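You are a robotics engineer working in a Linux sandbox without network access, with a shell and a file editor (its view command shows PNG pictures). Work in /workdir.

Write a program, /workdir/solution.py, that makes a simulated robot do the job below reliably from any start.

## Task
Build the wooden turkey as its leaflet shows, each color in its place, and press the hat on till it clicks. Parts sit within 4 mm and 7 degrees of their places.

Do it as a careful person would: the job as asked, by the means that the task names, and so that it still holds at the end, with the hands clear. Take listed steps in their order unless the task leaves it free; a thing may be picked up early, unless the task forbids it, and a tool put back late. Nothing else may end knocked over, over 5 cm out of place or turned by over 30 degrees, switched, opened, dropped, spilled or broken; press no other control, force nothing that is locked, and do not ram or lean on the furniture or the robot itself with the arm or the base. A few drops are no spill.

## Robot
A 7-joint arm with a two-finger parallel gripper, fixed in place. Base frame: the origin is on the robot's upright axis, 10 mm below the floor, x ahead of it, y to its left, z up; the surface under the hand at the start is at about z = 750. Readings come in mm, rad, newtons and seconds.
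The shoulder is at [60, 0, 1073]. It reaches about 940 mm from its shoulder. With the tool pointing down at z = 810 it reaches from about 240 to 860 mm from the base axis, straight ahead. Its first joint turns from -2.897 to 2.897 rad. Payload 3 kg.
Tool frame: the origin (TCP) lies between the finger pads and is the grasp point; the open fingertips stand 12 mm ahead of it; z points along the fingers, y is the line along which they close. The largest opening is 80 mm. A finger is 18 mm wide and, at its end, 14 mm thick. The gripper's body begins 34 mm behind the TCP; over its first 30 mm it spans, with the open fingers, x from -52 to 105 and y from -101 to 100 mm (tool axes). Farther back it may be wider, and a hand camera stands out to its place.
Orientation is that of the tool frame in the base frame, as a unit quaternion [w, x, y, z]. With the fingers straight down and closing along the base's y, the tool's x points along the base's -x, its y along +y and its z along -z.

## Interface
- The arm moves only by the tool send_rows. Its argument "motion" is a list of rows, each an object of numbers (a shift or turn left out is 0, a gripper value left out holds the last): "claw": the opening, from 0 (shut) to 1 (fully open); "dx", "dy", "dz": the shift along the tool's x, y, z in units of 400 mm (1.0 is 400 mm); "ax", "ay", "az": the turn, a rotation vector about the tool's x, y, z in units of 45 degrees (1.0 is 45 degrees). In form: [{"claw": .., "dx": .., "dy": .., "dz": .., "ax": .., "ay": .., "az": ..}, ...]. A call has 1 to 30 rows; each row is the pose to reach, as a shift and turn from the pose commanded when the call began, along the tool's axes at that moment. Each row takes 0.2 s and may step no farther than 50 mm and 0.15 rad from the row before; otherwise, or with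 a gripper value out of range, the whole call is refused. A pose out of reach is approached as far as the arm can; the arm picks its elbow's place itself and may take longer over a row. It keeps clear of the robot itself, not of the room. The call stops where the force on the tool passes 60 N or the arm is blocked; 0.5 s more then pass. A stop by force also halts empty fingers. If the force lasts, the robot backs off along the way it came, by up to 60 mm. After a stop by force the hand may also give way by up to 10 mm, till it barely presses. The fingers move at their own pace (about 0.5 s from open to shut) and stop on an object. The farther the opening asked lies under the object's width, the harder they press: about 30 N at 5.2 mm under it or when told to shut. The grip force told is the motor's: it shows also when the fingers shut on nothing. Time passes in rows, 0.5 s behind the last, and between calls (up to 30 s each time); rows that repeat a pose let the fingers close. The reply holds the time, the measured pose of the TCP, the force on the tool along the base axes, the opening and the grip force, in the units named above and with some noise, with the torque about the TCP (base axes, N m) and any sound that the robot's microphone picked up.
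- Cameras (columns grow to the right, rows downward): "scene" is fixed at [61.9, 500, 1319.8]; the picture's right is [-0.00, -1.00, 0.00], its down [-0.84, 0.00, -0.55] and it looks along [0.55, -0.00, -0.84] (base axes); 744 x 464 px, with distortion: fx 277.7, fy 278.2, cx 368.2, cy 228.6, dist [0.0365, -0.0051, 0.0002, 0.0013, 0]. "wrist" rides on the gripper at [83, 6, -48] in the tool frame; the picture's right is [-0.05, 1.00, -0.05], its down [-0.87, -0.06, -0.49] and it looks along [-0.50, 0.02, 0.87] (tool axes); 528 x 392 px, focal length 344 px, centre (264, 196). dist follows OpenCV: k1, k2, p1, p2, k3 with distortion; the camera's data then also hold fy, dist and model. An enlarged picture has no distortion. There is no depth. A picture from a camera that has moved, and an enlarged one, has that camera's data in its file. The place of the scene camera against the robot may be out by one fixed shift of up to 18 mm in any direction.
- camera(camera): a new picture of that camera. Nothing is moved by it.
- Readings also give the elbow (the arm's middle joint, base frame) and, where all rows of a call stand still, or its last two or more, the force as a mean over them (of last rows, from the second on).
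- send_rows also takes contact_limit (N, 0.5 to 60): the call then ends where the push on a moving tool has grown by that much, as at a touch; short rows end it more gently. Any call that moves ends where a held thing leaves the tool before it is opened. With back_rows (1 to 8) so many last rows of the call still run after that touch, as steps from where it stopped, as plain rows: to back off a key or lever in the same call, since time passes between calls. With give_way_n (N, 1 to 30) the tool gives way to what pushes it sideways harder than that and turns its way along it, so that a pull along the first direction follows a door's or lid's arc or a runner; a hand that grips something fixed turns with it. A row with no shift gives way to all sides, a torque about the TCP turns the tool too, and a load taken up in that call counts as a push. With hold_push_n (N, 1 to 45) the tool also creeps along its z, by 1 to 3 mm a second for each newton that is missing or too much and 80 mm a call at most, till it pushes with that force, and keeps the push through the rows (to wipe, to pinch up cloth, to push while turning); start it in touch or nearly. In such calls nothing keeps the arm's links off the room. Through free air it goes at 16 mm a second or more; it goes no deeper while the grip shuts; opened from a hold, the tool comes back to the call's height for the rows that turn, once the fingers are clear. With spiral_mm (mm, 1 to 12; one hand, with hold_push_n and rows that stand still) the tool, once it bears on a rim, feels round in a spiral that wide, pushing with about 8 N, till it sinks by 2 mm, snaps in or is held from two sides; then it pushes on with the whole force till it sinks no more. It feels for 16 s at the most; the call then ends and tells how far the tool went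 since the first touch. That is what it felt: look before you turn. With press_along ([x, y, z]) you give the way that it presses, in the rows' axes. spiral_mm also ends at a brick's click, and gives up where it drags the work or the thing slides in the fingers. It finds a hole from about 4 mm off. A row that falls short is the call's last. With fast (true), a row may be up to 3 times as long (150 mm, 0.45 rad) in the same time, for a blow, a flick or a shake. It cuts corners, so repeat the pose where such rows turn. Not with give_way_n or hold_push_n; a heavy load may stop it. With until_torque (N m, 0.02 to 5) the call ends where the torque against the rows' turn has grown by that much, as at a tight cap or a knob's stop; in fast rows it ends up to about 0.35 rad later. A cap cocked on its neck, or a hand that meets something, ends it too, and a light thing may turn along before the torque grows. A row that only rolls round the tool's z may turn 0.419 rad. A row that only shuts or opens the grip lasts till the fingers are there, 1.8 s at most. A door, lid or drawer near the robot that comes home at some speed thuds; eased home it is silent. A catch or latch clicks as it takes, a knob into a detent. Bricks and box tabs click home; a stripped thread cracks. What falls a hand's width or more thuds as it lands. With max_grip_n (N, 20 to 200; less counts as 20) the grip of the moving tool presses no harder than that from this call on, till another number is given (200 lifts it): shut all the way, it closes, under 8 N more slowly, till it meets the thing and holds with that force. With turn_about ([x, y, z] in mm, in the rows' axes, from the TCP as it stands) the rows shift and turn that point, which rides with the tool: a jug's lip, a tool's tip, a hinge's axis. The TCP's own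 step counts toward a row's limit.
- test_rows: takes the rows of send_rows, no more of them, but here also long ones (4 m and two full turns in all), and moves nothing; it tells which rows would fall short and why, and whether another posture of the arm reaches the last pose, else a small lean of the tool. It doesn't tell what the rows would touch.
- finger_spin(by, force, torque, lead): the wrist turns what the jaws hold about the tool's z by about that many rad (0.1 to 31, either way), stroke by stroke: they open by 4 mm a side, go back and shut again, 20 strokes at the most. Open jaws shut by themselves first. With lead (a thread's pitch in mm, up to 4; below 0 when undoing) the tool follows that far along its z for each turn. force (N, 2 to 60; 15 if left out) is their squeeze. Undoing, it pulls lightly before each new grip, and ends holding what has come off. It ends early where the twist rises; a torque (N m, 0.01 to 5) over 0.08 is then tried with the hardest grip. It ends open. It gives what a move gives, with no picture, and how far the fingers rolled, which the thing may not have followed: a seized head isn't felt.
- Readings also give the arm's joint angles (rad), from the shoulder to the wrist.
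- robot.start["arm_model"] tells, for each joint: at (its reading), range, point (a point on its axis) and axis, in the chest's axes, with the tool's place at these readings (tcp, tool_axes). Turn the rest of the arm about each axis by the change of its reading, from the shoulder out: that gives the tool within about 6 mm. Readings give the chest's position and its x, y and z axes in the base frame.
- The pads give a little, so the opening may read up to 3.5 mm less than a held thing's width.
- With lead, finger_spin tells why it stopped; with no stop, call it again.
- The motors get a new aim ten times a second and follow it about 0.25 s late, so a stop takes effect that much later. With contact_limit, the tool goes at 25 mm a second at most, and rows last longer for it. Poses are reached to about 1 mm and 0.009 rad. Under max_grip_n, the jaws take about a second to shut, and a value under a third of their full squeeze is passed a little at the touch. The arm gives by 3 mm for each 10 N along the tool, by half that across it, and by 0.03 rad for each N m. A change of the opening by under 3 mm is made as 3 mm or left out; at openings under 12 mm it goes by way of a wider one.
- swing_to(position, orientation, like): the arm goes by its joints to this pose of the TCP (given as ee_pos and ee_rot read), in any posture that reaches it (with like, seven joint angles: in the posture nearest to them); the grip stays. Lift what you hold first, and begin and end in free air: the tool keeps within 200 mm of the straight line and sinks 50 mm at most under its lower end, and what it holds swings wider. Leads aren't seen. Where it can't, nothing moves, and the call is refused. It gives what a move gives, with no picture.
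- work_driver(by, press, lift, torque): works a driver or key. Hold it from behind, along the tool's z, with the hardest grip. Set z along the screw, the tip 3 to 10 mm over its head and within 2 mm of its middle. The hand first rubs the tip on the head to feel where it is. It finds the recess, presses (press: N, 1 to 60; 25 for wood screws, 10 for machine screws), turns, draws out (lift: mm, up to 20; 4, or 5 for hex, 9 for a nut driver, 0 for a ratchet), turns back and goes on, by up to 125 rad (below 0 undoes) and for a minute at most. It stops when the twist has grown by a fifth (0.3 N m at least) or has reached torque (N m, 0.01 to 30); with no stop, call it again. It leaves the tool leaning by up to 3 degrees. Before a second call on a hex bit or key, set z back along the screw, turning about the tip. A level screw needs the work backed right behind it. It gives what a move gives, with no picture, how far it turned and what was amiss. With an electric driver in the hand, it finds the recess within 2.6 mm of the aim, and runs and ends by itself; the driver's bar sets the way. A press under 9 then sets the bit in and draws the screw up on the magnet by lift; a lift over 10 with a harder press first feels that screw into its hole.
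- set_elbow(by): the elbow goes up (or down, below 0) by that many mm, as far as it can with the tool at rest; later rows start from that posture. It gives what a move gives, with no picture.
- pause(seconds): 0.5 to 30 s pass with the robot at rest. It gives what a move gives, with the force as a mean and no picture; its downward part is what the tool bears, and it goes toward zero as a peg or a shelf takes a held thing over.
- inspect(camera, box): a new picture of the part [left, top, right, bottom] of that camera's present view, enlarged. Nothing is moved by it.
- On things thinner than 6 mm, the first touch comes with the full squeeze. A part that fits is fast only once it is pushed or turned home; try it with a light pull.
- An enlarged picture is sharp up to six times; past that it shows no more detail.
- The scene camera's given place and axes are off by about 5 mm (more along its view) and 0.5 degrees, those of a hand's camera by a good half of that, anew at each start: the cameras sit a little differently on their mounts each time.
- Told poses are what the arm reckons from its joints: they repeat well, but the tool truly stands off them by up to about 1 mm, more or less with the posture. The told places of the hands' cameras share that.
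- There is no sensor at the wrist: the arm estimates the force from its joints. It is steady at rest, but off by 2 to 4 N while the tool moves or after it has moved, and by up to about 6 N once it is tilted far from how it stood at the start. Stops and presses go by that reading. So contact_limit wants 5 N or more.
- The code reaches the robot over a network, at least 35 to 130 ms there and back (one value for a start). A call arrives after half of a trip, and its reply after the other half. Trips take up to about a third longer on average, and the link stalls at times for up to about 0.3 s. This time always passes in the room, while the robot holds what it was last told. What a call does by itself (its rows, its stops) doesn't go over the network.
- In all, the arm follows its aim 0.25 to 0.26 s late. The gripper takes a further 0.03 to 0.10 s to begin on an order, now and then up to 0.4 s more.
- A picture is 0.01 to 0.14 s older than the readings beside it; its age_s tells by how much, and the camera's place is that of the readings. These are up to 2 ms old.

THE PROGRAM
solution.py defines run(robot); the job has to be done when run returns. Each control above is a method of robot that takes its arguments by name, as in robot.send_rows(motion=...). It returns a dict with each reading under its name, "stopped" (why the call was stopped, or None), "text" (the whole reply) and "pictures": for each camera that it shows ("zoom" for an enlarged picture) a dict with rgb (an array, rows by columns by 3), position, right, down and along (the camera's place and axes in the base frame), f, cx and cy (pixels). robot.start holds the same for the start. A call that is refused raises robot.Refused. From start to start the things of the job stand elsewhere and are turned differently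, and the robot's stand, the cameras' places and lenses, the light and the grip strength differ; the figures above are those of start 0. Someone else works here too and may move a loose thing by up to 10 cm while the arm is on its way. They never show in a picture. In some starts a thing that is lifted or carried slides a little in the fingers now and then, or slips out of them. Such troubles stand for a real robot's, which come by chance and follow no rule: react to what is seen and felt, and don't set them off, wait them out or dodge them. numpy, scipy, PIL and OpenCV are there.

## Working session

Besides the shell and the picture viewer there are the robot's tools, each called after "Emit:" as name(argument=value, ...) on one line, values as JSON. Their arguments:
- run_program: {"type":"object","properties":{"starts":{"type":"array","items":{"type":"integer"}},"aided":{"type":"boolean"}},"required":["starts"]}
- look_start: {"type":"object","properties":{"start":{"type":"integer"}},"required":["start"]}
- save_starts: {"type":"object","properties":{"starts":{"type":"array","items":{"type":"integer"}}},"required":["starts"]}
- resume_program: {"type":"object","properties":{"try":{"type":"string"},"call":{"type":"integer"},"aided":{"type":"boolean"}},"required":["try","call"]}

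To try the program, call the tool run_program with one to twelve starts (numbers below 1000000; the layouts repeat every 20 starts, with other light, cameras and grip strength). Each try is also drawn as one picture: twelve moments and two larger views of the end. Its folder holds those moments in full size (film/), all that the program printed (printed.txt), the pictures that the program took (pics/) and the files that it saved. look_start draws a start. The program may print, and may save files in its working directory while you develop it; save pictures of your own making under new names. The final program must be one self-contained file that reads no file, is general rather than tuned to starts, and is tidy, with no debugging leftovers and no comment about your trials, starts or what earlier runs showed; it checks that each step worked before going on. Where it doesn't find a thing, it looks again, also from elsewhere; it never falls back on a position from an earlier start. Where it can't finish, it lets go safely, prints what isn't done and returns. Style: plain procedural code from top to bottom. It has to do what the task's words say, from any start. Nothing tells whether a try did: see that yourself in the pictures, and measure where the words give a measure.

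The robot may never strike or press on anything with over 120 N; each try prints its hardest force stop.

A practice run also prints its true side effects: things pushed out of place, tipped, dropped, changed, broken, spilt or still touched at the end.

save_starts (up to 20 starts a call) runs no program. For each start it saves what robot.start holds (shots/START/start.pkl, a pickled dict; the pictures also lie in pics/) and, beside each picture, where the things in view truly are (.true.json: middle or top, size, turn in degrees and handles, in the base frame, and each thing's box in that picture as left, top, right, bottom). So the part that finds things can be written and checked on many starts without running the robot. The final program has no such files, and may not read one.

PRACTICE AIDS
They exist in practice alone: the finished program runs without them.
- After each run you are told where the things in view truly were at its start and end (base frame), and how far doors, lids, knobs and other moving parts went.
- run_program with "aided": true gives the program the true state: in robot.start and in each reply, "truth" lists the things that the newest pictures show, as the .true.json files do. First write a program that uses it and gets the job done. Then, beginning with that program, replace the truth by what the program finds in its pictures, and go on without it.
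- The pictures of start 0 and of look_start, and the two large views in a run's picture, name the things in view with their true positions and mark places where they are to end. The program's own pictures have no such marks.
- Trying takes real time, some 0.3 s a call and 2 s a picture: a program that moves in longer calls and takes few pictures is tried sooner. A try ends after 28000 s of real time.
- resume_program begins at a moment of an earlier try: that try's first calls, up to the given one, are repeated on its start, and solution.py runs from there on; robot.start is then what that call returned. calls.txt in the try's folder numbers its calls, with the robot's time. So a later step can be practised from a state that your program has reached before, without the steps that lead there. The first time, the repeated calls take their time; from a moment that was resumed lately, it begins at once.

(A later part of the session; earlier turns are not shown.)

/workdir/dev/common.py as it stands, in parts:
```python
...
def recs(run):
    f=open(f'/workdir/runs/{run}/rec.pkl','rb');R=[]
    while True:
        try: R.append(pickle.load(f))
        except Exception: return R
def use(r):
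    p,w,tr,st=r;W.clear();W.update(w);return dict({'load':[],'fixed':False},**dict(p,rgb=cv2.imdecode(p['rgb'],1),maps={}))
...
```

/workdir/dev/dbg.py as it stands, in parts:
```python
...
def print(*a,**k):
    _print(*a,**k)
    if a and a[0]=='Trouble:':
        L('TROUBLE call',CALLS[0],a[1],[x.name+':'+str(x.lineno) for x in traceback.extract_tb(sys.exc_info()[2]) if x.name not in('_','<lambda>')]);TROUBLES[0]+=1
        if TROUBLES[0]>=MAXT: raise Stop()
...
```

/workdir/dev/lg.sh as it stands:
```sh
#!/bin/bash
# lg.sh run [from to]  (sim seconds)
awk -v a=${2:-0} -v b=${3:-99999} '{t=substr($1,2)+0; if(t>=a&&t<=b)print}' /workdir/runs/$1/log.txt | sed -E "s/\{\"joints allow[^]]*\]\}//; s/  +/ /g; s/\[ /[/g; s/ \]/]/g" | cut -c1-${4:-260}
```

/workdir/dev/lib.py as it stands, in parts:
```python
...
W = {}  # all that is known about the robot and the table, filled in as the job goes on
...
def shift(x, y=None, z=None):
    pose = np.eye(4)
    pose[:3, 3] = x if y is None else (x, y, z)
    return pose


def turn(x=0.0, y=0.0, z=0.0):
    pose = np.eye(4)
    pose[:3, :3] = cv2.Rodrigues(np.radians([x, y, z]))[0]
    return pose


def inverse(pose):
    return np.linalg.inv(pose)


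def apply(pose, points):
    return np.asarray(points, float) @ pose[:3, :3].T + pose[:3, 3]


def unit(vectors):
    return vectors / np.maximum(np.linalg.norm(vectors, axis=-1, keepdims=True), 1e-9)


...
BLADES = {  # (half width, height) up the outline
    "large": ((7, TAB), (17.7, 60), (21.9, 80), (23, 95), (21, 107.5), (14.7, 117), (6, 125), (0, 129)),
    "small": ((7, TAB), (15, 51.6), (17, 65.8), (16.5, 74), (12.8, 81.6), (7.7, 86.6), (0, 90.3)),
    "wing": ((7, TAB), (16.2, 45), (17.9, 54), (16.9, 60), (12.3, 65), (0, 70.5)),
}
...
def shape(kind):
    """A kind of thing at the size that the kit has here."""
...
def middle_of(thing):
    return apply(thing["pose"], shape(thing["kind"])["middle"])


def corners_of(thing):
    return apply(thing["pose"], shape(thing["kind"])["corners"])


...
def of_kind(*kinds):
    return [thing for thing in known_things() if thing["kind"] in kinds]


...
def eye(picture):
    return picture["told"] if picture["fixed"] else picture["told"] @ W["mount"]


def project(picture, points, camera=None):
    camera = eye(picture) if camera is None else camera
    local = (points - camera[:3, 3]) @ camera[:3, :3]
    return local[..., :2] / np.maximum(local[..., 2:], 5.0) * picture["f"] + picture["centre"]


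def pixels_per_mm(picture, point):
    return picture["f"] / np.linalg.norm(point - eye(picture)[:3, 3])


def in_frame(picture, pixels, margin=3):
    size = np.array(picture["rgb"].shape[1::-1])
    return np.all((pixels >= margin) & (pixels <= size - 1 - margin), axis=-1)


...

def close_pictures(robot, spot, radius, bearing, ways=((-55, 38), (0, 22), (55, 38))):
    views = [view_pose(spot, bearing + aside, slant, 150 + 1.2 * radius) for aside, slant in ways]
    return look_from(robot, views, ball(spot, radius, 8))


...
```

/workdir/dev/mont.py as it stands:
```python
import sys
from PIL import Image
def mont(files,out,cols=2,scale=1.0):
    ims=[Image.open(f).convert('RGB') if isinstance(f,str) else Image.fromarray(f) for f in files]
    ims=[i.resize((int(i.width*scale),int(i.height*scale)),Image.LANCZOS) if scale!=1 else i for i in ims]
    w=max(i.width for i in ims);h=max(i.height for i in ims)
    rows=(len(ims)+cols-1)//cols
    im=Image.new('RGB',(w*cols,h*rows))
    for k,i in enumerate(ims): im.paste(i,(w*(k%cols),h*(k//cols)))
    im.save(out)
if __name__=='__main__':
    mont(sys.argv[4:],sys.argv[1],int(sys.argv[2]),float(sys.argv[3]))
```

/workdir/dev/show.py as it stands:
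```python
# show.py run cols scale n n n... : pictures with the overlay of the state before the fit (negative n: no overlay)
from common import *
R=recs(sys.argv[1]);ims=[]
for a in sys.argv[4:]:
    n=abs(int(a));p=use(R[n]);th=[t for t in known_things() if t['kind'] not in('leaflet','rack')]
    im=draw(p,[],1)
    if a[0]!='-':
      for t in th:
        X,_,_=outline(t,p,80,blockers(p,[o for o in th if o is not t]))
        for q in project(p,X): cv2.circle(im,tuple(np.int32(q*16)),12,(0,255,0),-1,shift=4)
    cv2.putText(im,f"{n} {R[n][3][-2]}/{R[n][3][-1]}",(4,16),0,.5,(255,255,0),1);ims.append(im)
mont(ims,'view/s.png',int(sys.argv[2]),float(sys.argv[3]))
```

```bash
cd /workdir && grep -n -E "TROUBLE|MEASURE|set_in False|REFUSED" runs/022_start40/log.txt | cut -c1-260; echo; grep -n -E "TROUBLE|MEASURE|set_in False|REFUSED" runs/022_start42/log.txt| cut -c1-300; echo; grep -n -E "TROUBLE|MEASURE|set_in False|REFUSED" runs/022_start44/log.txt| cut -c1-260
```

```text
215:[670|60] MEASURE 127 [0.73, 0.73, 0.73] [ 0.3  1.4  2.3  8.7 -3.8  4.1] true-est [-1.3  0.6  0.3] tilt 63 63.4 
226:[705|61] TROUBLE call 502 the dark wing is not where it was ['run:1670', 'build:1625', 'advance:1588', 'examine:1354']
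247:[769|75] TROUBLE call 557 no dark wing was found ['run:1670', 'build:1625', 'advance:1585']
262:[840|80] TROUBLE call 612 no dark wing was found ['run:1670', 'build:1625', 'advance:1585']

79:[300|49] MEASURE 62 [0.15, 0.14, 0.16] [-0.  0.  0. -0.  0. -0.] true-est [-1.6 -0.1 12.9] tilt 62 67.7 
87:[311|49]   set_in False [-0.4  0.7 33.1] true-est [-1.7  0.5 13.3] tilt 18 24.2
93:[324|50] MEASURE 68 [0.14, 0.13, 0.15] [-0.  0.  0. -0.  0. -0.] true-est [-1.9  0.2 13.8] tilt 61 67.7 
100:[338|51] MEASURE 73 [0.14, 0.13, 0.15] [-0. -0.  0.  0.  0. -0.] true-est [-1.2  0.9  5.1] tilt 61 63.9 
107:[350|52]   set_in False [-0.5  0.1 25.3] true-est [-2.   0.7  5.2] tilt 21 24.0
111:[365|53] MEASURE 79 [0.15, 0.11, 0.14] [-0. -0.  0.  0.  0. -0.] true-est [-1.3  0.6  5.6] tilt 62 64.1 
118:[377|53]   set_in False [-0.5  1.4 26.1] true-est [-2.6  0.9  5.7] tilt 21 24.1
122:[391|54] MEASURE 85 [0.15, 0.08, 0.16] [-0. -0.  0.  0.  0. -0.] true-est [-1.9  1.   5.8] tilt 61 63.9 
129:[404|54]   set_in False [ 0.  -1.7 25.2] true-est [-1.8  1.2  5. ] tilt 21 24.2
133:[418|55] MEASURE 91 [0.14, 0.12, 0.15] [-0. -0.  0.  0.  0. -0.] true-est [-2.   0.6  5.1] tilt 62 64.0 
140:[430|56]   set_in False [ 1.7  0.2 25. ] true-est [-2.   0.5  4.7] tilt 21 23.8
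142:[438|56] TROUBLE call 312 the orange large slipped out of the fingers ['run:1670', 'build:1625', 'advance:1578', 'measure_hold:1406', 'travel:737', 'swing:718', 'note:663']
154:[525|61] TROUBLE call 386 a move fell short (stopped in row 11: the force on the tool changed by as much as was asked; the commanded pose now lies on the row's line, as far along as the tool got) ['run:1670', 'build:1625', 'advance:1594', 'fetch:1370', 'move:682']
165:[618|64] TROUBLE call 462 the fingers missed the orange large ['run:1670', 'build:1625', 'advance:1594', 'fetch:1374']

149:[519|72] REFUSED swing_to it found no way there; nothing moved [481.85685167549957, 557.5839548136875, 962.7652522424712] [1.2733206952628373, 1.0852042988437496, -0.3021764447789115, 0.7925037588287835, -0.5123536581470792, 1.828417961870956, 1.3257907000
153:[541|73] TROUBLE call 368 a move fell short (None) ['run:1670', 'build:1625', 'advance:1596', 'put:1517', 'move:682']
164:[619|76] MEASURE 117 [0.18, 0.18, 0.18] [ 0.  0.  0. -0. -0.  0.] true-est [-0.4  0.   2. ] tilt 102 101.5 
169:[629|76] TROUBLE call 441 a move fell short (None) ['run:1670', 'build:1625', 'advance:1581', 'put:1517', 'move:682']
180:[708|80] MEASURE 140 [0.18, 0.18, 0.19] [ 0.  0.  0. -0. -0.  0.] true-est [-0.8 -0.3  1.5] tilt 102 101.8 
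185:[718|80] TROUBLE call 514 a move fell short (None) ['run:1670', 'build:1625', 'advance:1581', 'put:1517', 'move:682']
```

View /workdir/runs/022_start40/film.png

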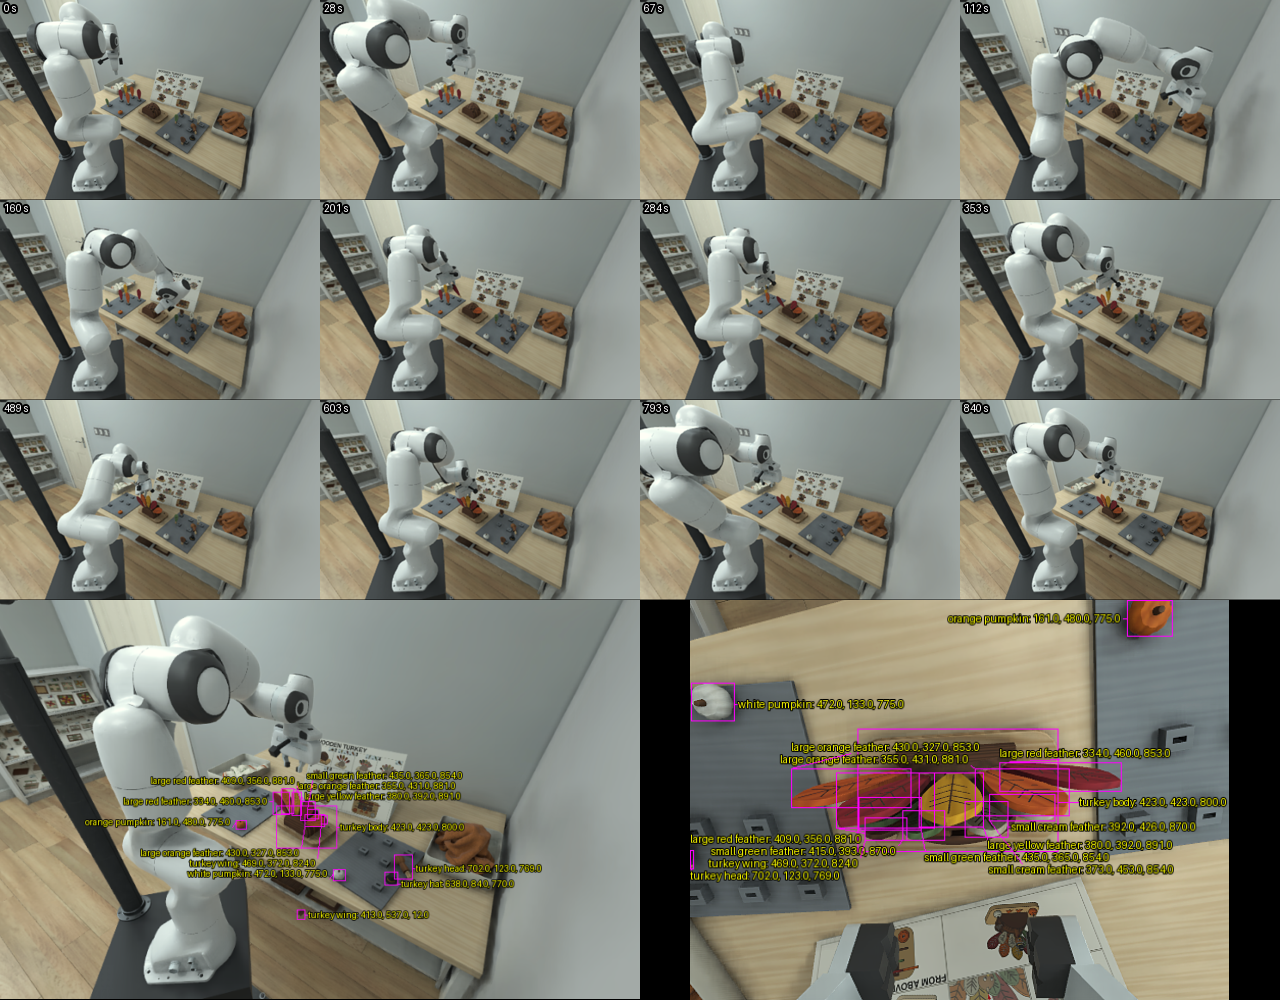

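```bash
cd /workdir && dev/lg.sh 022_start40 600 720 230
```

```text
[602|53] mv [-0.5 0.2 1.3] F [0.7 0.2 1.5] None 
[603|53] hold 113 [0.9, 0.86, 0.83, 0.78] [0.4 0.8 0. 0.5 -0.3 -0.3] w 4.9 
[603|53] follow body [113] [0.74, 0.74] [-0.1 -0.1 0.3 0. -0. -0.] 
[603|53] set_in True [-0.1 0.6 0.1] true-est [-0.4 0.1 0.4] tilt 12 12.1
[603|53] release F [0.9 -0.8 2.5]
[627|54] follow body [114, 115, 116, 117] [0.78, 0.78] [0. -0. -0.7 -0. 0. 0.1] 
[627|54] follow red large [114, 115, 116, 117] [0.91, 0.91] [-0.2 -0. -0.1 -0.3 2.8 0.7] 
[627|54] follow red large [114, 115, 116, 117] [0.93, 0.93] [-0.9 0.3 0.4 0. 3. -0.7] 
[627|54] follow orange large [114, 115, 116, 117] [0.95, 0.95] [-1.2 -0.3 0.1 -0.3 3.3 -0.5] 
[627|54] follow orange large [114, 115, 116, 117] [0.94, 0.94] [-0.3 -0.5 0.2 -0.2 2.7 0.9] 
[627|54] follow yellow large [114, 115, 116, 117] [0.61, 0.96] [0.1 0.3 0.3 -2. -0. 0.3] 
[627|54] follow green small [114, 115, 116, 117] [0.91, 0.91] [0.8 -0.3 0.2 -0.2 -3. 0.7] 
[627|54] follow green small [114, 115, 116, 117] [0.93, 0.92] [0.7 0.4 -0.1 -0.1 -3.1 -0.6] 
[627|55] follow cream small [114, 115, 116, 117] [0.92, 0.92] [0.9 0.8 0.4 0.2 -3.2 -0.1] 
[627|55] follow cream small [114, 115, 116, 117] [0.87, 0.87] [0.9 0.9 0.2 0.8 -3.1 0.4] 
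[627|55] ADV call 445
[641|57] follow holder [118, 119, 120] [0.89, 0.89] [0.5 -0. -0.3 0. 0. 0.3] 
[641|57] follow holder [118, 119, 120] [] [0. 0. 0. 0. -0. -0.] 
[641|57] EXAMINE dark wing 120 [] [0.4 0.6 -0. 1. -0. -0.3] at [638.4 334.6 791.1] lean 0.4
[641|59] FETCH call 454 dark wing cost 2.4 w 36.7 tilt 40 to body
[648|59] follow dark wing [121] [0.95, 0.95] [-0.3 0.1 0.6 0.2 -0.4 0.1] 
[651|59] follow dark wing [122] [0.94, 0.94] [0.2 -0.1 0.5 -0.1 0.4 0.4] 
[658|59] mv [0.6 0. -0.2] F [-1.2 -1.8 -5.9] None {'heard': 'thud'}
[659|59] mv [0.1 0.9 -0.1] F [-0.5 -0.8 -5.6] None {'heard': 'thud, thud'}
[660|59] hold 123 [0.74, 0.77, 0.5, 0.21] [-0.8 -5.5 -1.9 -7.6 -0.4 1.4] w 35.3 UNSURE
[660|59] ADV call 468
[664|60] hold 124 [0.77, 0.66, 0.66, 0.17] [-7.9 -2. -1. -3.1 7.6 2.8] w 35.0 UNSURE
[668|60] hold 126 [0.93, 0.93, 0.86, 0.8] [-1.4 -0.2 -0.2 -0.2 1.7 0.1] w 35.0 
[670|60] MEASURE 127 [0.73, 0.73, 0.73] [0.3 1.4 2.3 8.7 -3.8 4.1] true-est [-1.3 0.6 0.3] tilt 63 63.4 
[670|60] PUT call 478 dark wing cost 1.1 to body
[676|61] hold 128 [0.92, 0.92, 0.89, 0.9] [-0. 0. 0. 0. 0. -0.] w 35.0 
[676|61] follow body [128] [0.89, 0.89] [0.7 0.5 0.3 0. 0. -0.1] 
[681|61] hold 129 [0.9, 0.9, 0.89, 0.89] [0. 0. 0. 0. 0. -0.] w 35.0 
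[681|61] follow body [128, 129] [0.9, 0.9] [-0.1 -0.1 0.3 0. 0. 0.] 
[689|61] hold 130 [0.77, 0.65, 0.65, 0.51] [1. 1.5 0.2 1.7 -0.7 0.3] w 35.0 
[689|61] follow body [130] [0.84, 0.84] [-0.2 0.1 0.2 0. 0. 0.1] 
[689|61] set_in True [1.1 1.5 -0.2] true-est [-1.4 -0.3 -0.2] tilt 58 58.0
[689|61] release F [0.8 -1.2 3.3]
[694|61] ADV call 493
[705|61] TROUBLE call 502 the dark wing is not where it was ['run:1670', 'build:1625', 'advance:1588', 'examine:1354']
```

```bash
cd /workdir && python dev/show.py 022_start40 3 0.8 119 121 122 123 124 125 131 132 133; sed -n 452,470p runs/022_start40/calls.txt | cut -c1-250
```

```text
452 639.7 s swing_to
453 640.8 s pause
454 640.8 s inspect
455 643.7 s send_rows
456 646.2 s swing_to
457 647.0 s send_rows
458 648.1 s pause
459 648.1 s inspect
460 649.9 s send_rows
461 650.9 s pause
462 651.0 s inspect
463 653.8 s send_rows
464 655.0 s send_rows
465 657.5 s send_rows
466 658.7 s send_rows
467 659.8 s pause
468 659.8 s inspect
469 662.5 s swing_to
470 663.5 s pause
```

View /workdir/view/s.png

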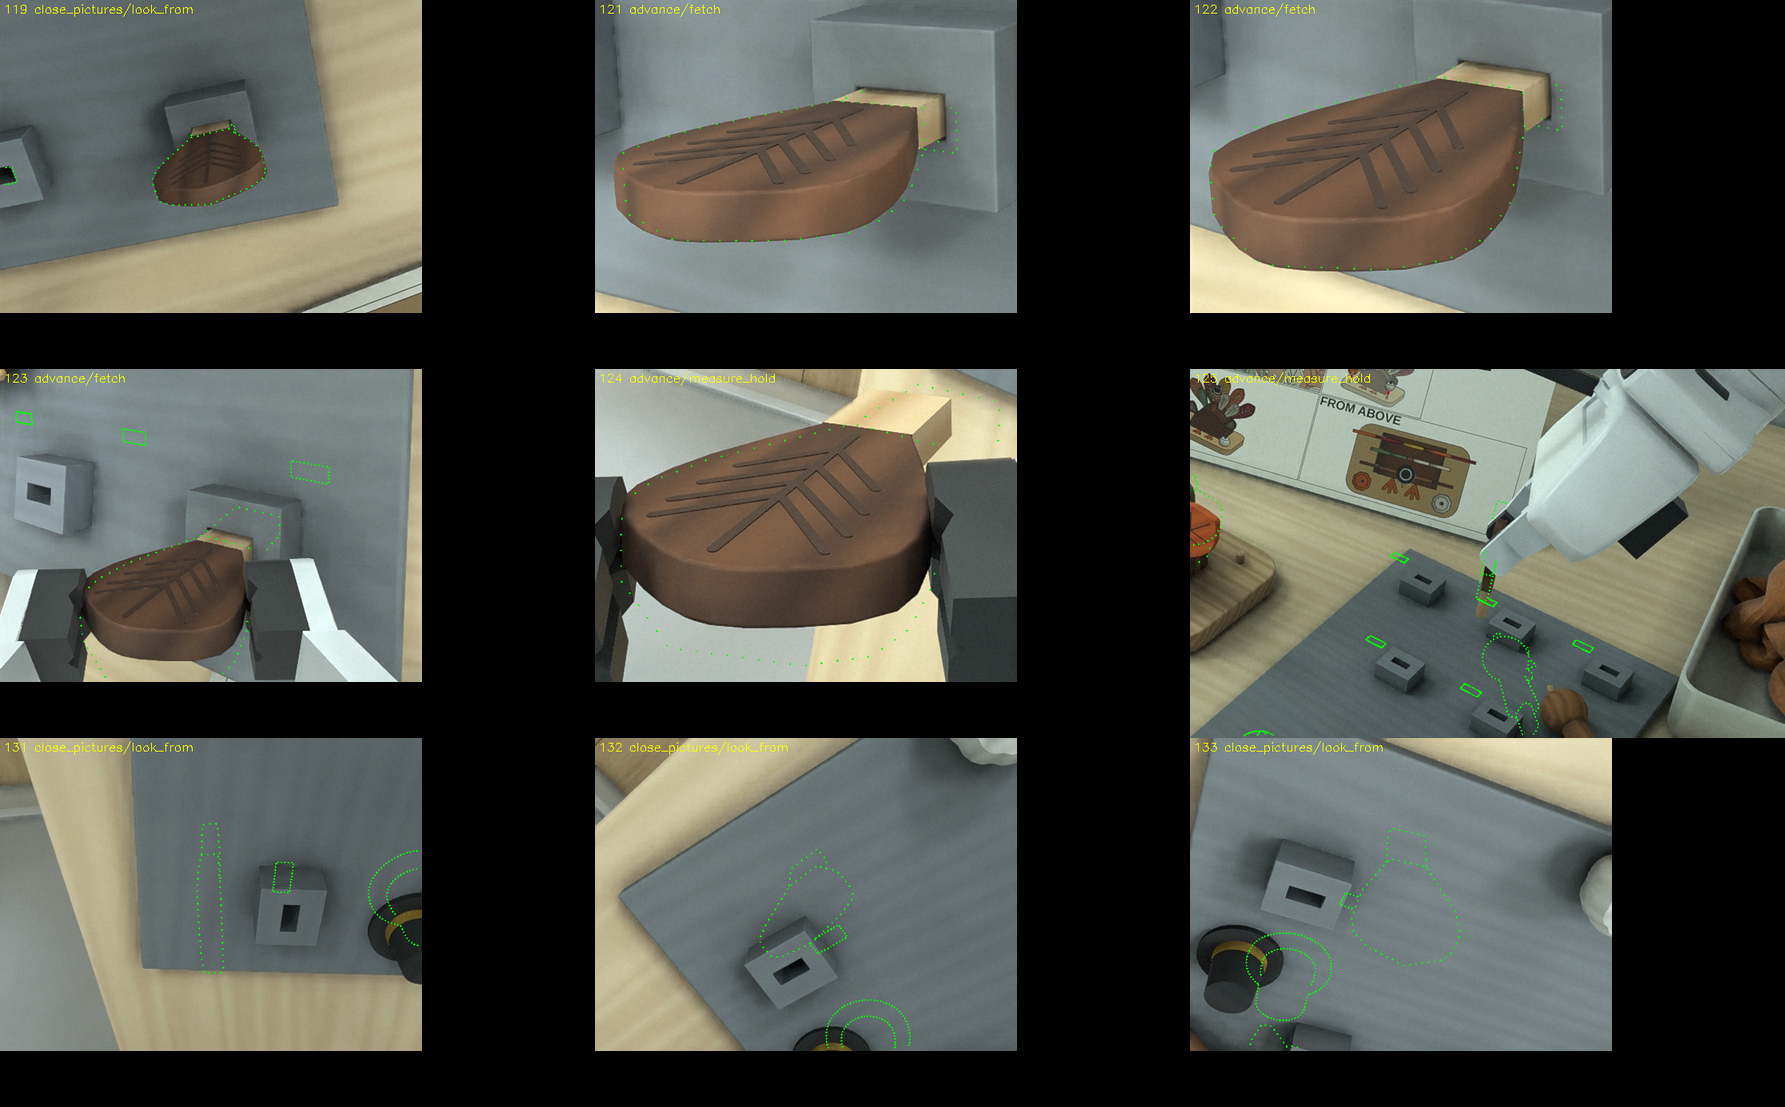

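```bash
cd /workdir && cat > dev/x1.py <<'E'
from common import *
import glob
ims=[]
for run in ('022_start40','021_start41'):
  R=recs(run)
  for n,r in enumerate(R):
    if 'fetch' not in r[3] and 'measure_hold' not in r[3] and 'close_pictures' not in r[3]: continue
    W.clear();W.update(r[1])
    p=None
    for t in of_kind('wing'):
        if p is None: p=use(r)
        e=apply(inverse(t['pose']),eye(p)[:3,3])-(0,0,50)
        if in_frame(p,project(p,corners_of(t))).all() and pixels_per_mm(p,middle_of(t))>3 and abs(unit(e)[1])>.45:
            F=t['pose']@shift(0,3*np.sign(e[1])*W['scale'],48*W['scale'])@turn(x=90)
            X=np.stack(np.meshgrid(np.arange(-24,24,.1),-np.arange(-28,28,.1)),-1)*W['scale'];X=apply(F,np.dstack([X,np.zeros(X.shape[:2])]))
            im=cv2.remap(p['rgb'],project(p,X).astype(np.float32),None,cv2.INTER_CUBIC);im=np.clip(im*1.5,0,255).astype(np.uint8)
            for w,z in BLADES['wing']:
                for s in(-1,1): cv2.circle(im,(int(240+s*w*10),int(280-(z-48)*10)),2,(0,255,0),-1)
            cv2.putText(im,f'{run} {n} {unit(e)[1]:.2f}',(4,16),0,.5,(255,255,0));ims.append(im)
print(len(ims));mont(ims[:8],'view/s.png',4,1)
E
python dev/x1.py; grep -A8 "FETCH.*wing" runs/0{14,15,16,17,18,19,20,21}_*/log.txt | grep -E "FETCH|hold" | cut -c1-200
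```

```text
7
runs/014_start54/log.txt:[608|47] FETCH call 449 dark wing cost 2.2 w 36.0 tilt 49 to body
runs/014_start54/log.txt:[663|49] FETCH call 490 dark wing cost 1.9 w 36.0 tilt 27 to body
runs/014_start56/log.txt:[617|49] FETCH call 449 dark wing cost 3.1 w 34.7 tilt 15 to body
runs/014_start56/log.txt:[749|54] FETCH call 547 dark wing cost 2.0 w 35.3 tilt 27 to body
runs/015_start54/log.txt:[626|55] FETCH call 451 dark wing cost 2.2 w 36.1 tilt 49 to body
runs/015_start54/log.txt-[645|55]   hold 120 [0.95, 0.95, 0.91, 0.96] [-0.2 -0.2 -0.3 -0.1  0.3  0.4] w 35.1
runs/015_start54/log.txt-[648|55]   hold 121 [0.92, 0.92, 0.91, 0.91] [ 0.  0.  0. -0.  0. -0.] w 35.1
runs/015_start54/log.txt-[653|55]   hold 122 [0.89, 0.89, 0.59, 0.87] [-0.  0. -0. -0.  0.  0.] w 35.1
runs/015_start54/log.txt:[678|57] FETCH call 490 dark wing cost 1.9 w 36.1 tilt 27 to body
runs/015_start54/log.txt-[696|57]   hold 129 [0.96, 0.96, 0.95, 0.95] [ 0.  -0.5 -0.1 -0.5 -0.1 -0.7] w 35.1
runs/015_start54/log.txt-[704|58]   hold 130 [0.95, 0.95, 0.95, 0.91] [ 0.  0.  0.  0.  0. -0.] w 35.1
runs/015_start54/log.txt-[709|58]   hold 131 [0.93, 0.93, 0.94, 0.93] [ 0.  0.  0.  0.  0. -0.] w 35.1
runs/015_start56/log.txt:[627|58] FETCH call 450 dark wing cost 3.1 w 34.7 tilt 15 to body
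runs/015_start56/log.txt-[644|58]   hold 120 [0.93, 0.93, 0.93, 0.46] [-0.2  0.6 -0.7 -0.2  0.1  0.1] w 33.5
runs/015_start56/log.txt-[651|59]   hold 121 [0.91, 0.91, 0.93, 0.92] [-0.  0. -0. -0. -0.  0.] w 33.5
runs/015_start56/log.txt-[656|59]   hold 122 [0.91, 0.91, 0.91, 0.87] [ 0.  0.  0. -0.  0. -0.] w 33.5
runs/015_start56/log.txt:[682|61] FETCH call 490 dark wing cost 1.6 w 34.7 tilt 15 to body
runs/015_start56/log.txt-[698|61]   hold 129 [0.93, 0.93, 0.93, 0.91] [-0.  -0.5 -0.2 -0.6 -0.  -0. ] w 33.5
runs/015_start56/log.txt-[703|61]   hold 130 [0.87, 0.87, 0.88, 0.86] [-0.  0.  0. -0.  0.  0.] w 33.5
runs/015_start56/log.txt-[707|61]   hold 131 [0.88, 0.88, 0.87, 0.88] [ 0.  0.  0. -0. -0. -0.] w 33.5
runs/015_start57/log.txt:[642|66] FETCH call 451 dark wing cost 2.0 w 35.0 tilt 30 to body
runs/015_start57/log.txt-[661|66]   hold 120 [0.94, 0.94, 0.91, 0.52] [-0.5  0.5 -0.2 -0.   0.9 -0.2] w 33.8
runs/015_start57/log.txt-[664|66]   hold 121 [0.9, 0.9, 0.53, 0.9] [ 0.  0.  0. -0. -0. -0.] w 33.8
runs/015_start57/log.txt-[669|66]   hold 122 [0.89, 0.89, 0.52, 0.77] [-0.1 -0.5  0.1 -0.  -0.  -0.3] w 33.8
runs/015_start57/log.txt:[694|68] FETCH call 488 dark wing cost 1.6 w 35.6 tilt 27 to body
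runs/015_start57/log.txt-[712|68]   hold 129 [0.81, 0.8, 0.81, 0.79] [ 0.2  0.9  0.2 -0.6  0.  -0.4] w 34.7
runs/015_start57/log.txt-[717|68]   hold 130 [0.92, 0.92, 0.91, 0.86] [ 0.  0. -0.  0.  0.  0.] w 34.7
runs/015_start57/log.txt-[722|68]   hold 131 [0.89, 0.87, 0.89, 0.86] [-0.  0.  0.  0.  0.  0.] w 34.7
runs/016_start54/log.txt:[963|15] FETCH call 679 dark wing cost 5.1 w 35.5 tilt 63 to body
runs/016_start54/log.txt-[981|15]   hold 39 [0.93, 0.93, 0.93, 0.8] [-0.9 -0.2 -0.2  0.   0.9  0.1] w 34.2
runs/021_start41/log.txt:[624|54] FETCH call 457 dark wing cost 5.0 w 37.6 tilt 44 to body
runs/021_start41/log.txt-[643|55]   hold 122 [0.88, 0.81, 0.81, 0.2] [  8.8  -0.1  -0.2   0.4 -10.2  -0.7] w 35.0
runs/021_start41/log.txt-[654|55]   hold 123 [0.83, 0.83, 0.83, 0.84] [-0. -0.  0.  0.  0.  0.] w 35.0
runs/021_start41/log.txt-[658|55]   hold 124 [0.88, 0.88, 0.54, 0.9] [ 0.  0. -0. -0.  0.  0.] w 35.0
runs/021_start41/log.txt:[686|57] FETCH call 497 dark wing cost 5.2 w 35.8 tilt 37 to body
runs/021_start41/log.txt-[705|57]   hold 131 [0.94, 0.94, 0.94, 0.62] [-0.3 -0.2  0.1  0.3  0.  -0.2] w 35.0
runs/021_start41/log.txt-[715|58]   hold 132 [0.89, 0.89, 0.88, 0.88] [-0.  0.  0.  0.  0.  0.] w 35.0
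runs/021_start41/log.txt-[720|58]   hold 133 [0.88, 0.88, 0.89, 0.86] [0. 0. 0. 0. 0. 0.] w 35.0
```

View /workdir/view/s.png

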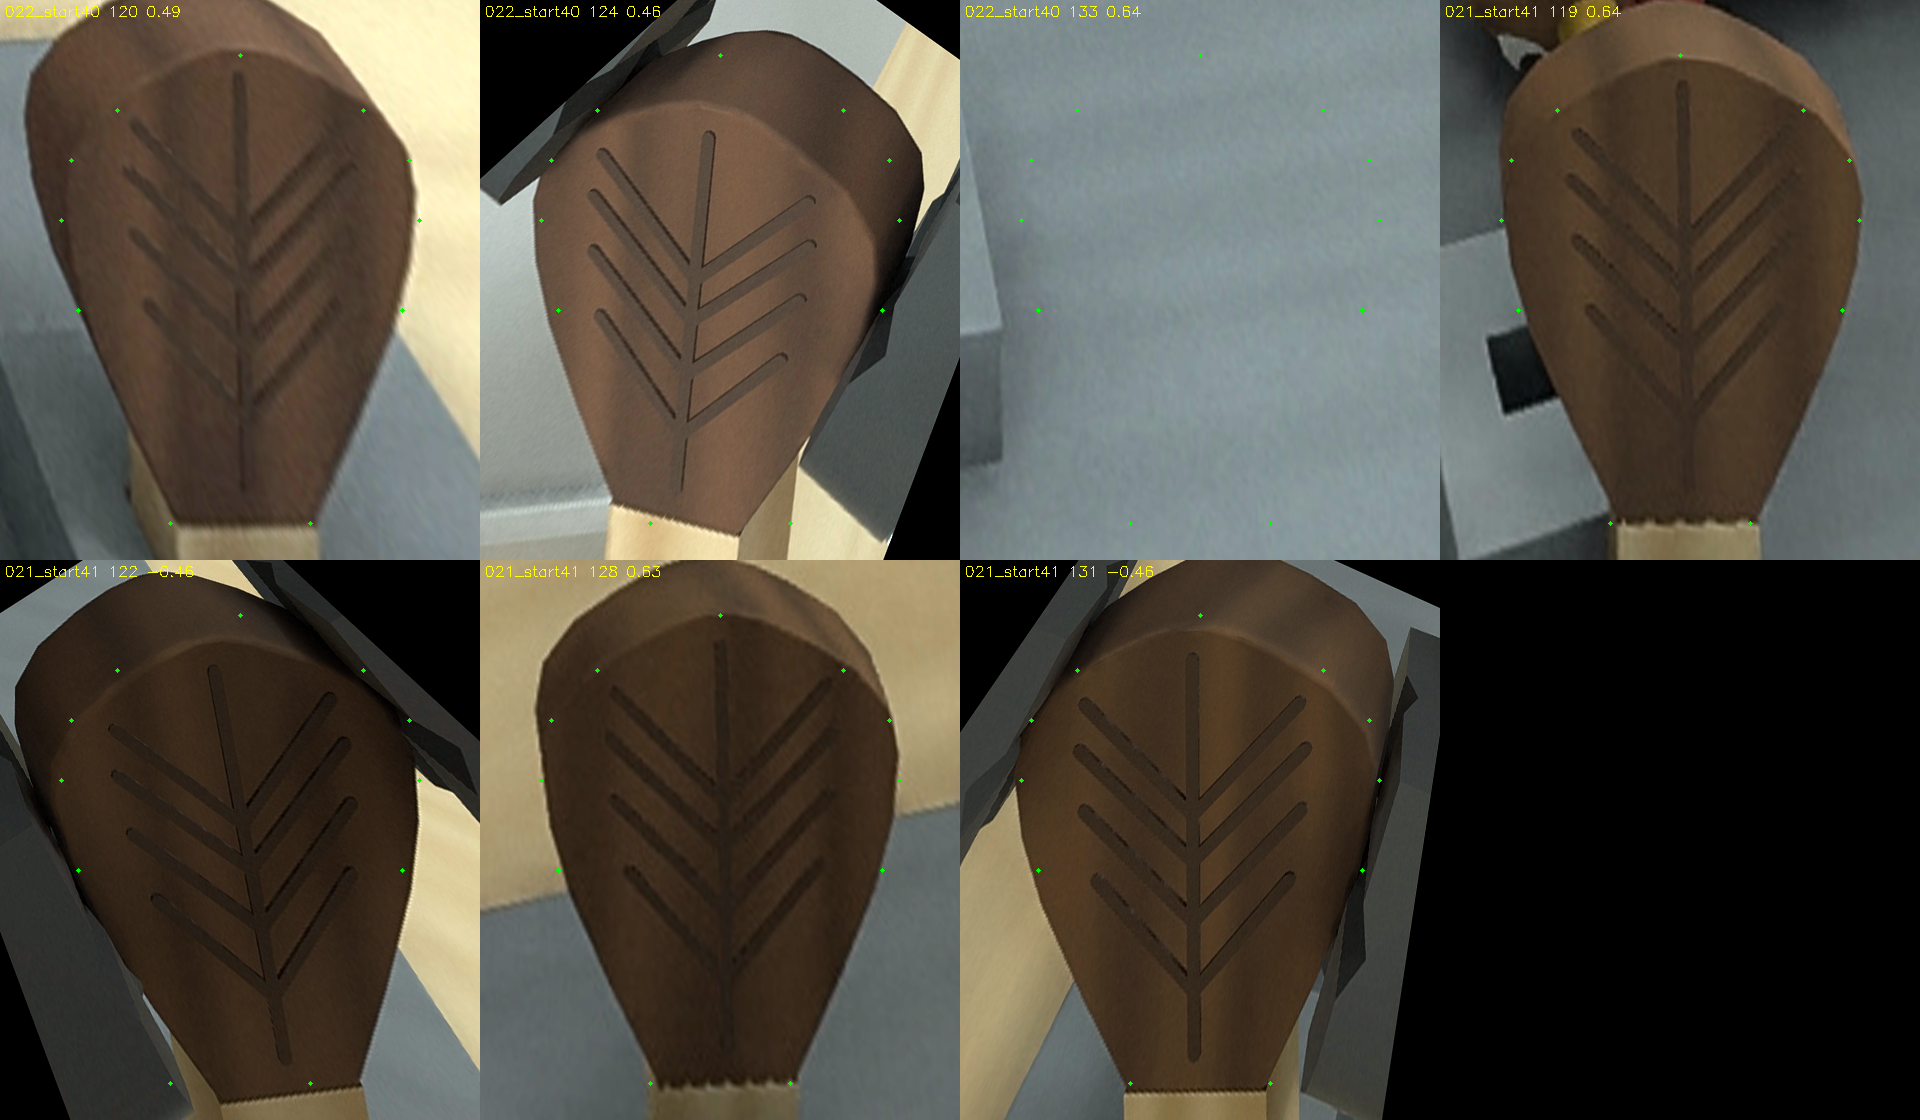

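```bash
cd /workdir
dev/lg.sh 022_start42 270 445 200;  python dev/show.py 022_start42 4 0.8 58 59 60 61 62 63 64 71
```

```text
[273|48] follow holder [53, 54, 55] [0.83, 0.85] [0.4 -1.2 -0.1 -0. 0. 0.4] 
[273|48] follow holder [53, 54, 55] [0.92, 0.92] [0.1 0.2 0.2 -0. 0. -0.1] 
[273|48] follow holder [53, 54, 55] [] [0. 0. 0. 0. 0. 0.] 
[273|48] follow holder [53, 54, 55] [0.88, 0.88] [0.2 -1. 0.2 0. -0. -0.1] 
[273|48] EXAMINE orange large 55 [0.88, 0.88] [-0.7 0.6 0.5 0.4 0.2 1.] at [570.2 423.8 806.2] lean 1.5
[273|48] FETCH call 185 orange large cost 0.1 w 5.5 tilt 0 to body
[277|48] follow orange large [56] [0.88, 0.88] [0.4 0.1 -0. 0.2 -0. -0.1] 
[281|48] follow orange large [57] [0.91, 0.91] [0.2 0. -0. 0. -0.1 0.1] 
[290|48] hold 58 [0.64, 0.81, 0.84, 0.63] [-7.7 -0.4 -7.4 -0.1 6.5 0.3] w 4.2 UNSURE
[290|48] ADV call 198
[293|49] hold 59 [0.81, 0.81, 0.86, 0.8] [0. 0. 0. 0. -0. 0.] w 4.2 UNSURE
[299|49] hold 61 [0.75, 0.77, 0.76, 0.72] [0. -0. 0. 0. -0. -0.] w 4.2 
[300|49] MEASURE 62 [0.15, 0.14, 0.16] [-0. 0. 0. -0. 0. -0.] true-est [-1.6 -0.1 12.9] tilt 62 67.7 
[300|49] PUT call 208 orange large cost 0.0 to body
[303|49] hold 63 [0.81, 0.87, 0.86, 0.79] [0. -0. 0. -0. 0. -0.] w 4.2 
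[303|49] follow body [63] [0.91, 0.91] [0. 0.4 0. 0. 0. 0.1] 
[308|49] mv [0.5 -0.2 1.3] F [3. 0. 0.8] None 
[309|49] hold 64 [0.84, 0.86, 0.86, 0.81] [0. 0. 0. 0. 0. -0.] w 4.2 
[309|49] follow body [63, 64] [0.92, 0.92] [-0.1 0.1 0.1 0. 0. -0.1] 
[311|49] mv [1.4 1.2 5.9] F [2.3 -0.2 0.9] stopped in row 3: the force on the tool changed by as much as was aske 
[311|49] set_in False [-0.4 0.7 33.1] true-est [-1.7 0.5 13.3] tilt 18 24.2
[313|49] mv [1.2 -0.2 -0.6] F [2.2 -1. -1.5] None 
[313|49] ADV call 217
[317|50] hold 65 [0.81, 0.83, 0.82, 0.79] [0. -0. -0. -0. 0. -0.] w 4.2 UNSURE
[322|50] mv [0.9 0. 1.1] F [4.1 -0.6 -1.7] None 
[323|50] hold 67 [0.75, 0.78, 0.73, 0.71] [0. -0. 0. -0. 0. 0.] w 4.2 
[324|50] MEASURE 68 [0.14, 0.13, 0.15] [-0. 0. 0. -0. 0. -0.] true-est [-1.9 0.2 13.8] tilt 61 67.7 
[324|50] PUT call 227 orange large cost 0.0 to body
[327|50] hold 69 [0.8, 0.86, 0.9, 0.81] [5.1 -0.3 -7.6 -0.2 -4. 0.1] w 4.2 UNSURE
[327|50] follow body [69] [0.9, 0.9] [-0.2 0.2 0. 0. 0. -0.] 
[327|50] ADV call 230
[332|51] hold 70 [0.87, 0.87, 0.88, 0.85] [0. 0. -0. 0. -0. -0.] w 4.2 UNSURE
[337|51] hold 72 [0.78, 0.75, 0.81, 0.78] [0. 0. 0. -0. 0. -0.] w 4.2 
[338|51] MEASURE 73 [0.14, 0.13, 0.15] [-0. -0. 0. 0. 0. -0.] true-est [-1.2 0.9 5.1] tilt 61 63.9 
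[338|51] PUT call 240 orange large cost 0.1 to body
[341|51] hold 74 [0.89, 0.88, 0.89, 0.89] [0. 0. 0. -0. 0. 0.] w 4.2 
[341|51] follow body [74] [0.9, 0.9] [-0. -0.2 -0. -0. 0. 0.] 
[347|52] hold 75 [0.88, 0.89, 0.89, 0.87] [0. -0. 0. -0. 0. 0.] w 4.2 
[347|52] follow body [74, 75] [0.91, 0.91] [0.1 0.1 0.1 0. 0. -0.] 
[350|52] mv [9.9 2.9 24.2] F [2.3 0.2 0.4] stopped in row 7: the force on the tool changed by as much as was aske 
[350|52] set_in False [-0.5 0.1 25.3] true-est [-2. 0.7 5.2] tilt 21 24.0
[353|52] ADV call 250
[358|52] hold 76 [0.83, 0.88, 0.83, 0.86] [0. 0. 0. -0. 0. -0.] w 4.2 UNSURE
[363|52] hold 78 [0.78, 0.81, 0.78, 0.79] [0. 0. 0. 0. 0. -0.] w 4.2 
[365|53] MEASURE 79 [0.15, 0.11, 0.14] [-0. -0. 0. 0. 0. -0.] true-est [-1.3 0.6 5.6] tilt 62 64.1 
[365|53] PUT call 260 orange large cost 0.1 to body
[368|53] hold 80 [0.89, 0.88, 0.89, 0.89] [-0. 0. 0. -0. -0. -0.] w 4.2 
[368|53] follow body [80] [0.9, 0.9] [0.1 0. 0. -0. 0. -0.1] 
[374|53] hold 81 [0.88, 0.89, 0.88, 0.87] [0. 0. 0. -0. -0. -0.] w 4.2 
[374|53] follow body [80, 81] [0.92, 0.92] [0.2 0. 0.1 0. 0. -0.] 
[377|53] mv [10.2 2.6 25.] F [2.1 -0.5 -0.2] stopped in row 7: the force on the tool changed by as much as was aske 
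[377|53] set_in False [-0.5 1.4 26.1] true-est [-2.6 0.9 5.7] tilt 21 24.1
[380|53] ADV call 270
[385|54] hold 82 [0.83, 0.85, 0.88, 0.86] [-0. -0. 0. -0. 0. -0.] w 4.2 UNSURE
[390|54] hold 84 [0.78, 0.8, 0.77, 0.77] [0. 0. 0. 0. -0. -0.] w 4.2 
[391|54] MEASURE 85 [0.15, 0.08, 0.16] [-0. -0. 0. 0. 0. -0.] true-est [-1.9 1. 5.8] tilt 61 63.9 
[391|54] PUT call 280 orange large cost 0.1 to body
[394|54] hold 86 [0.9, 0.89, 0.89, 0.9] [0. -0. 0. -0. -0. -0.] w 4.2 
[394|54] follow body [86] [0.92, 0.92] [0.2 -0.1 -0.1 -0. 0. -0.1] 
[400|54] hold 87 [0.88, 0.89, 0.89, 0.88] [0. -0. 0. -0. -0. -0.] w 4.2 
[400|54] follow body [86, 87] [0.92, 0.92] [0.1 -0.2 0.1 -0. 0. 0.] 
[404|54] mv [9.9 3. 24.1] F [2.8 -0.9 -0.3] stopped in row 7: the force on the tool changed by as much as was aske 
[404|54] set_in False [0. -1.7 25.2] true-est [-1.8 1.2 5.] tilt 21 24.2
[407|54] ADV call 290
[412|55] hold 88 [0.87, 0.87, 0.87, 0.85] [0. 0. 0. -0. 0. 0.] w 4.2 UNSURE
[417|55] hold 90 [0.79, 0.81, 0.76, 0.78] [0. 0. -0. -0. 0. 0.] w 4.2 
[418|55] MEASURE 91 [0.14, 0.12, 0.15] [-0. -0. 0. 0. 0. -0.] true-est [-2. 0.6 5.1] tilt 62 64.0 
[418|55] PUT call 300 orange large cost 0.1 to body
[421|55] hold 92 [0.89, 0.88, 0.89, 0.89] [-0. 0. 0. -0. -0. -0.] w 4.2 
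[421|55] follow body [92] [0.91, 0.91] [0.3 0.1 -0. 0. 0. 0.] 
[427|56] hold 93 [0.88, 0.89, 0.88, 0.88] [-0. 0. 0. -0. -0. -0.] w 4.2 
[427|56] follow body [92, 93] [0.92, 0.92] [-0.1 0. -0.1 -0. 0. -0.] 
[430|56] mv [9.6 2.9 24.] F [2.4 -1.5 -0.2] stopped in row 8: the force on the tool changed by as much as was aske 
[430|56] set_in False [1.7 0.2 25.] true-est [-2. 0.5 4.7] tilt 21 23.8
[433|56] ADV call 310
[438|56] TROUBLE call 312 the orange large slipped out of the fingers ['run:1670', 'build:1625', 'advance:1578', 'measure_hold:1406', 'travel:737', 'swing:718', 'note:663']
```

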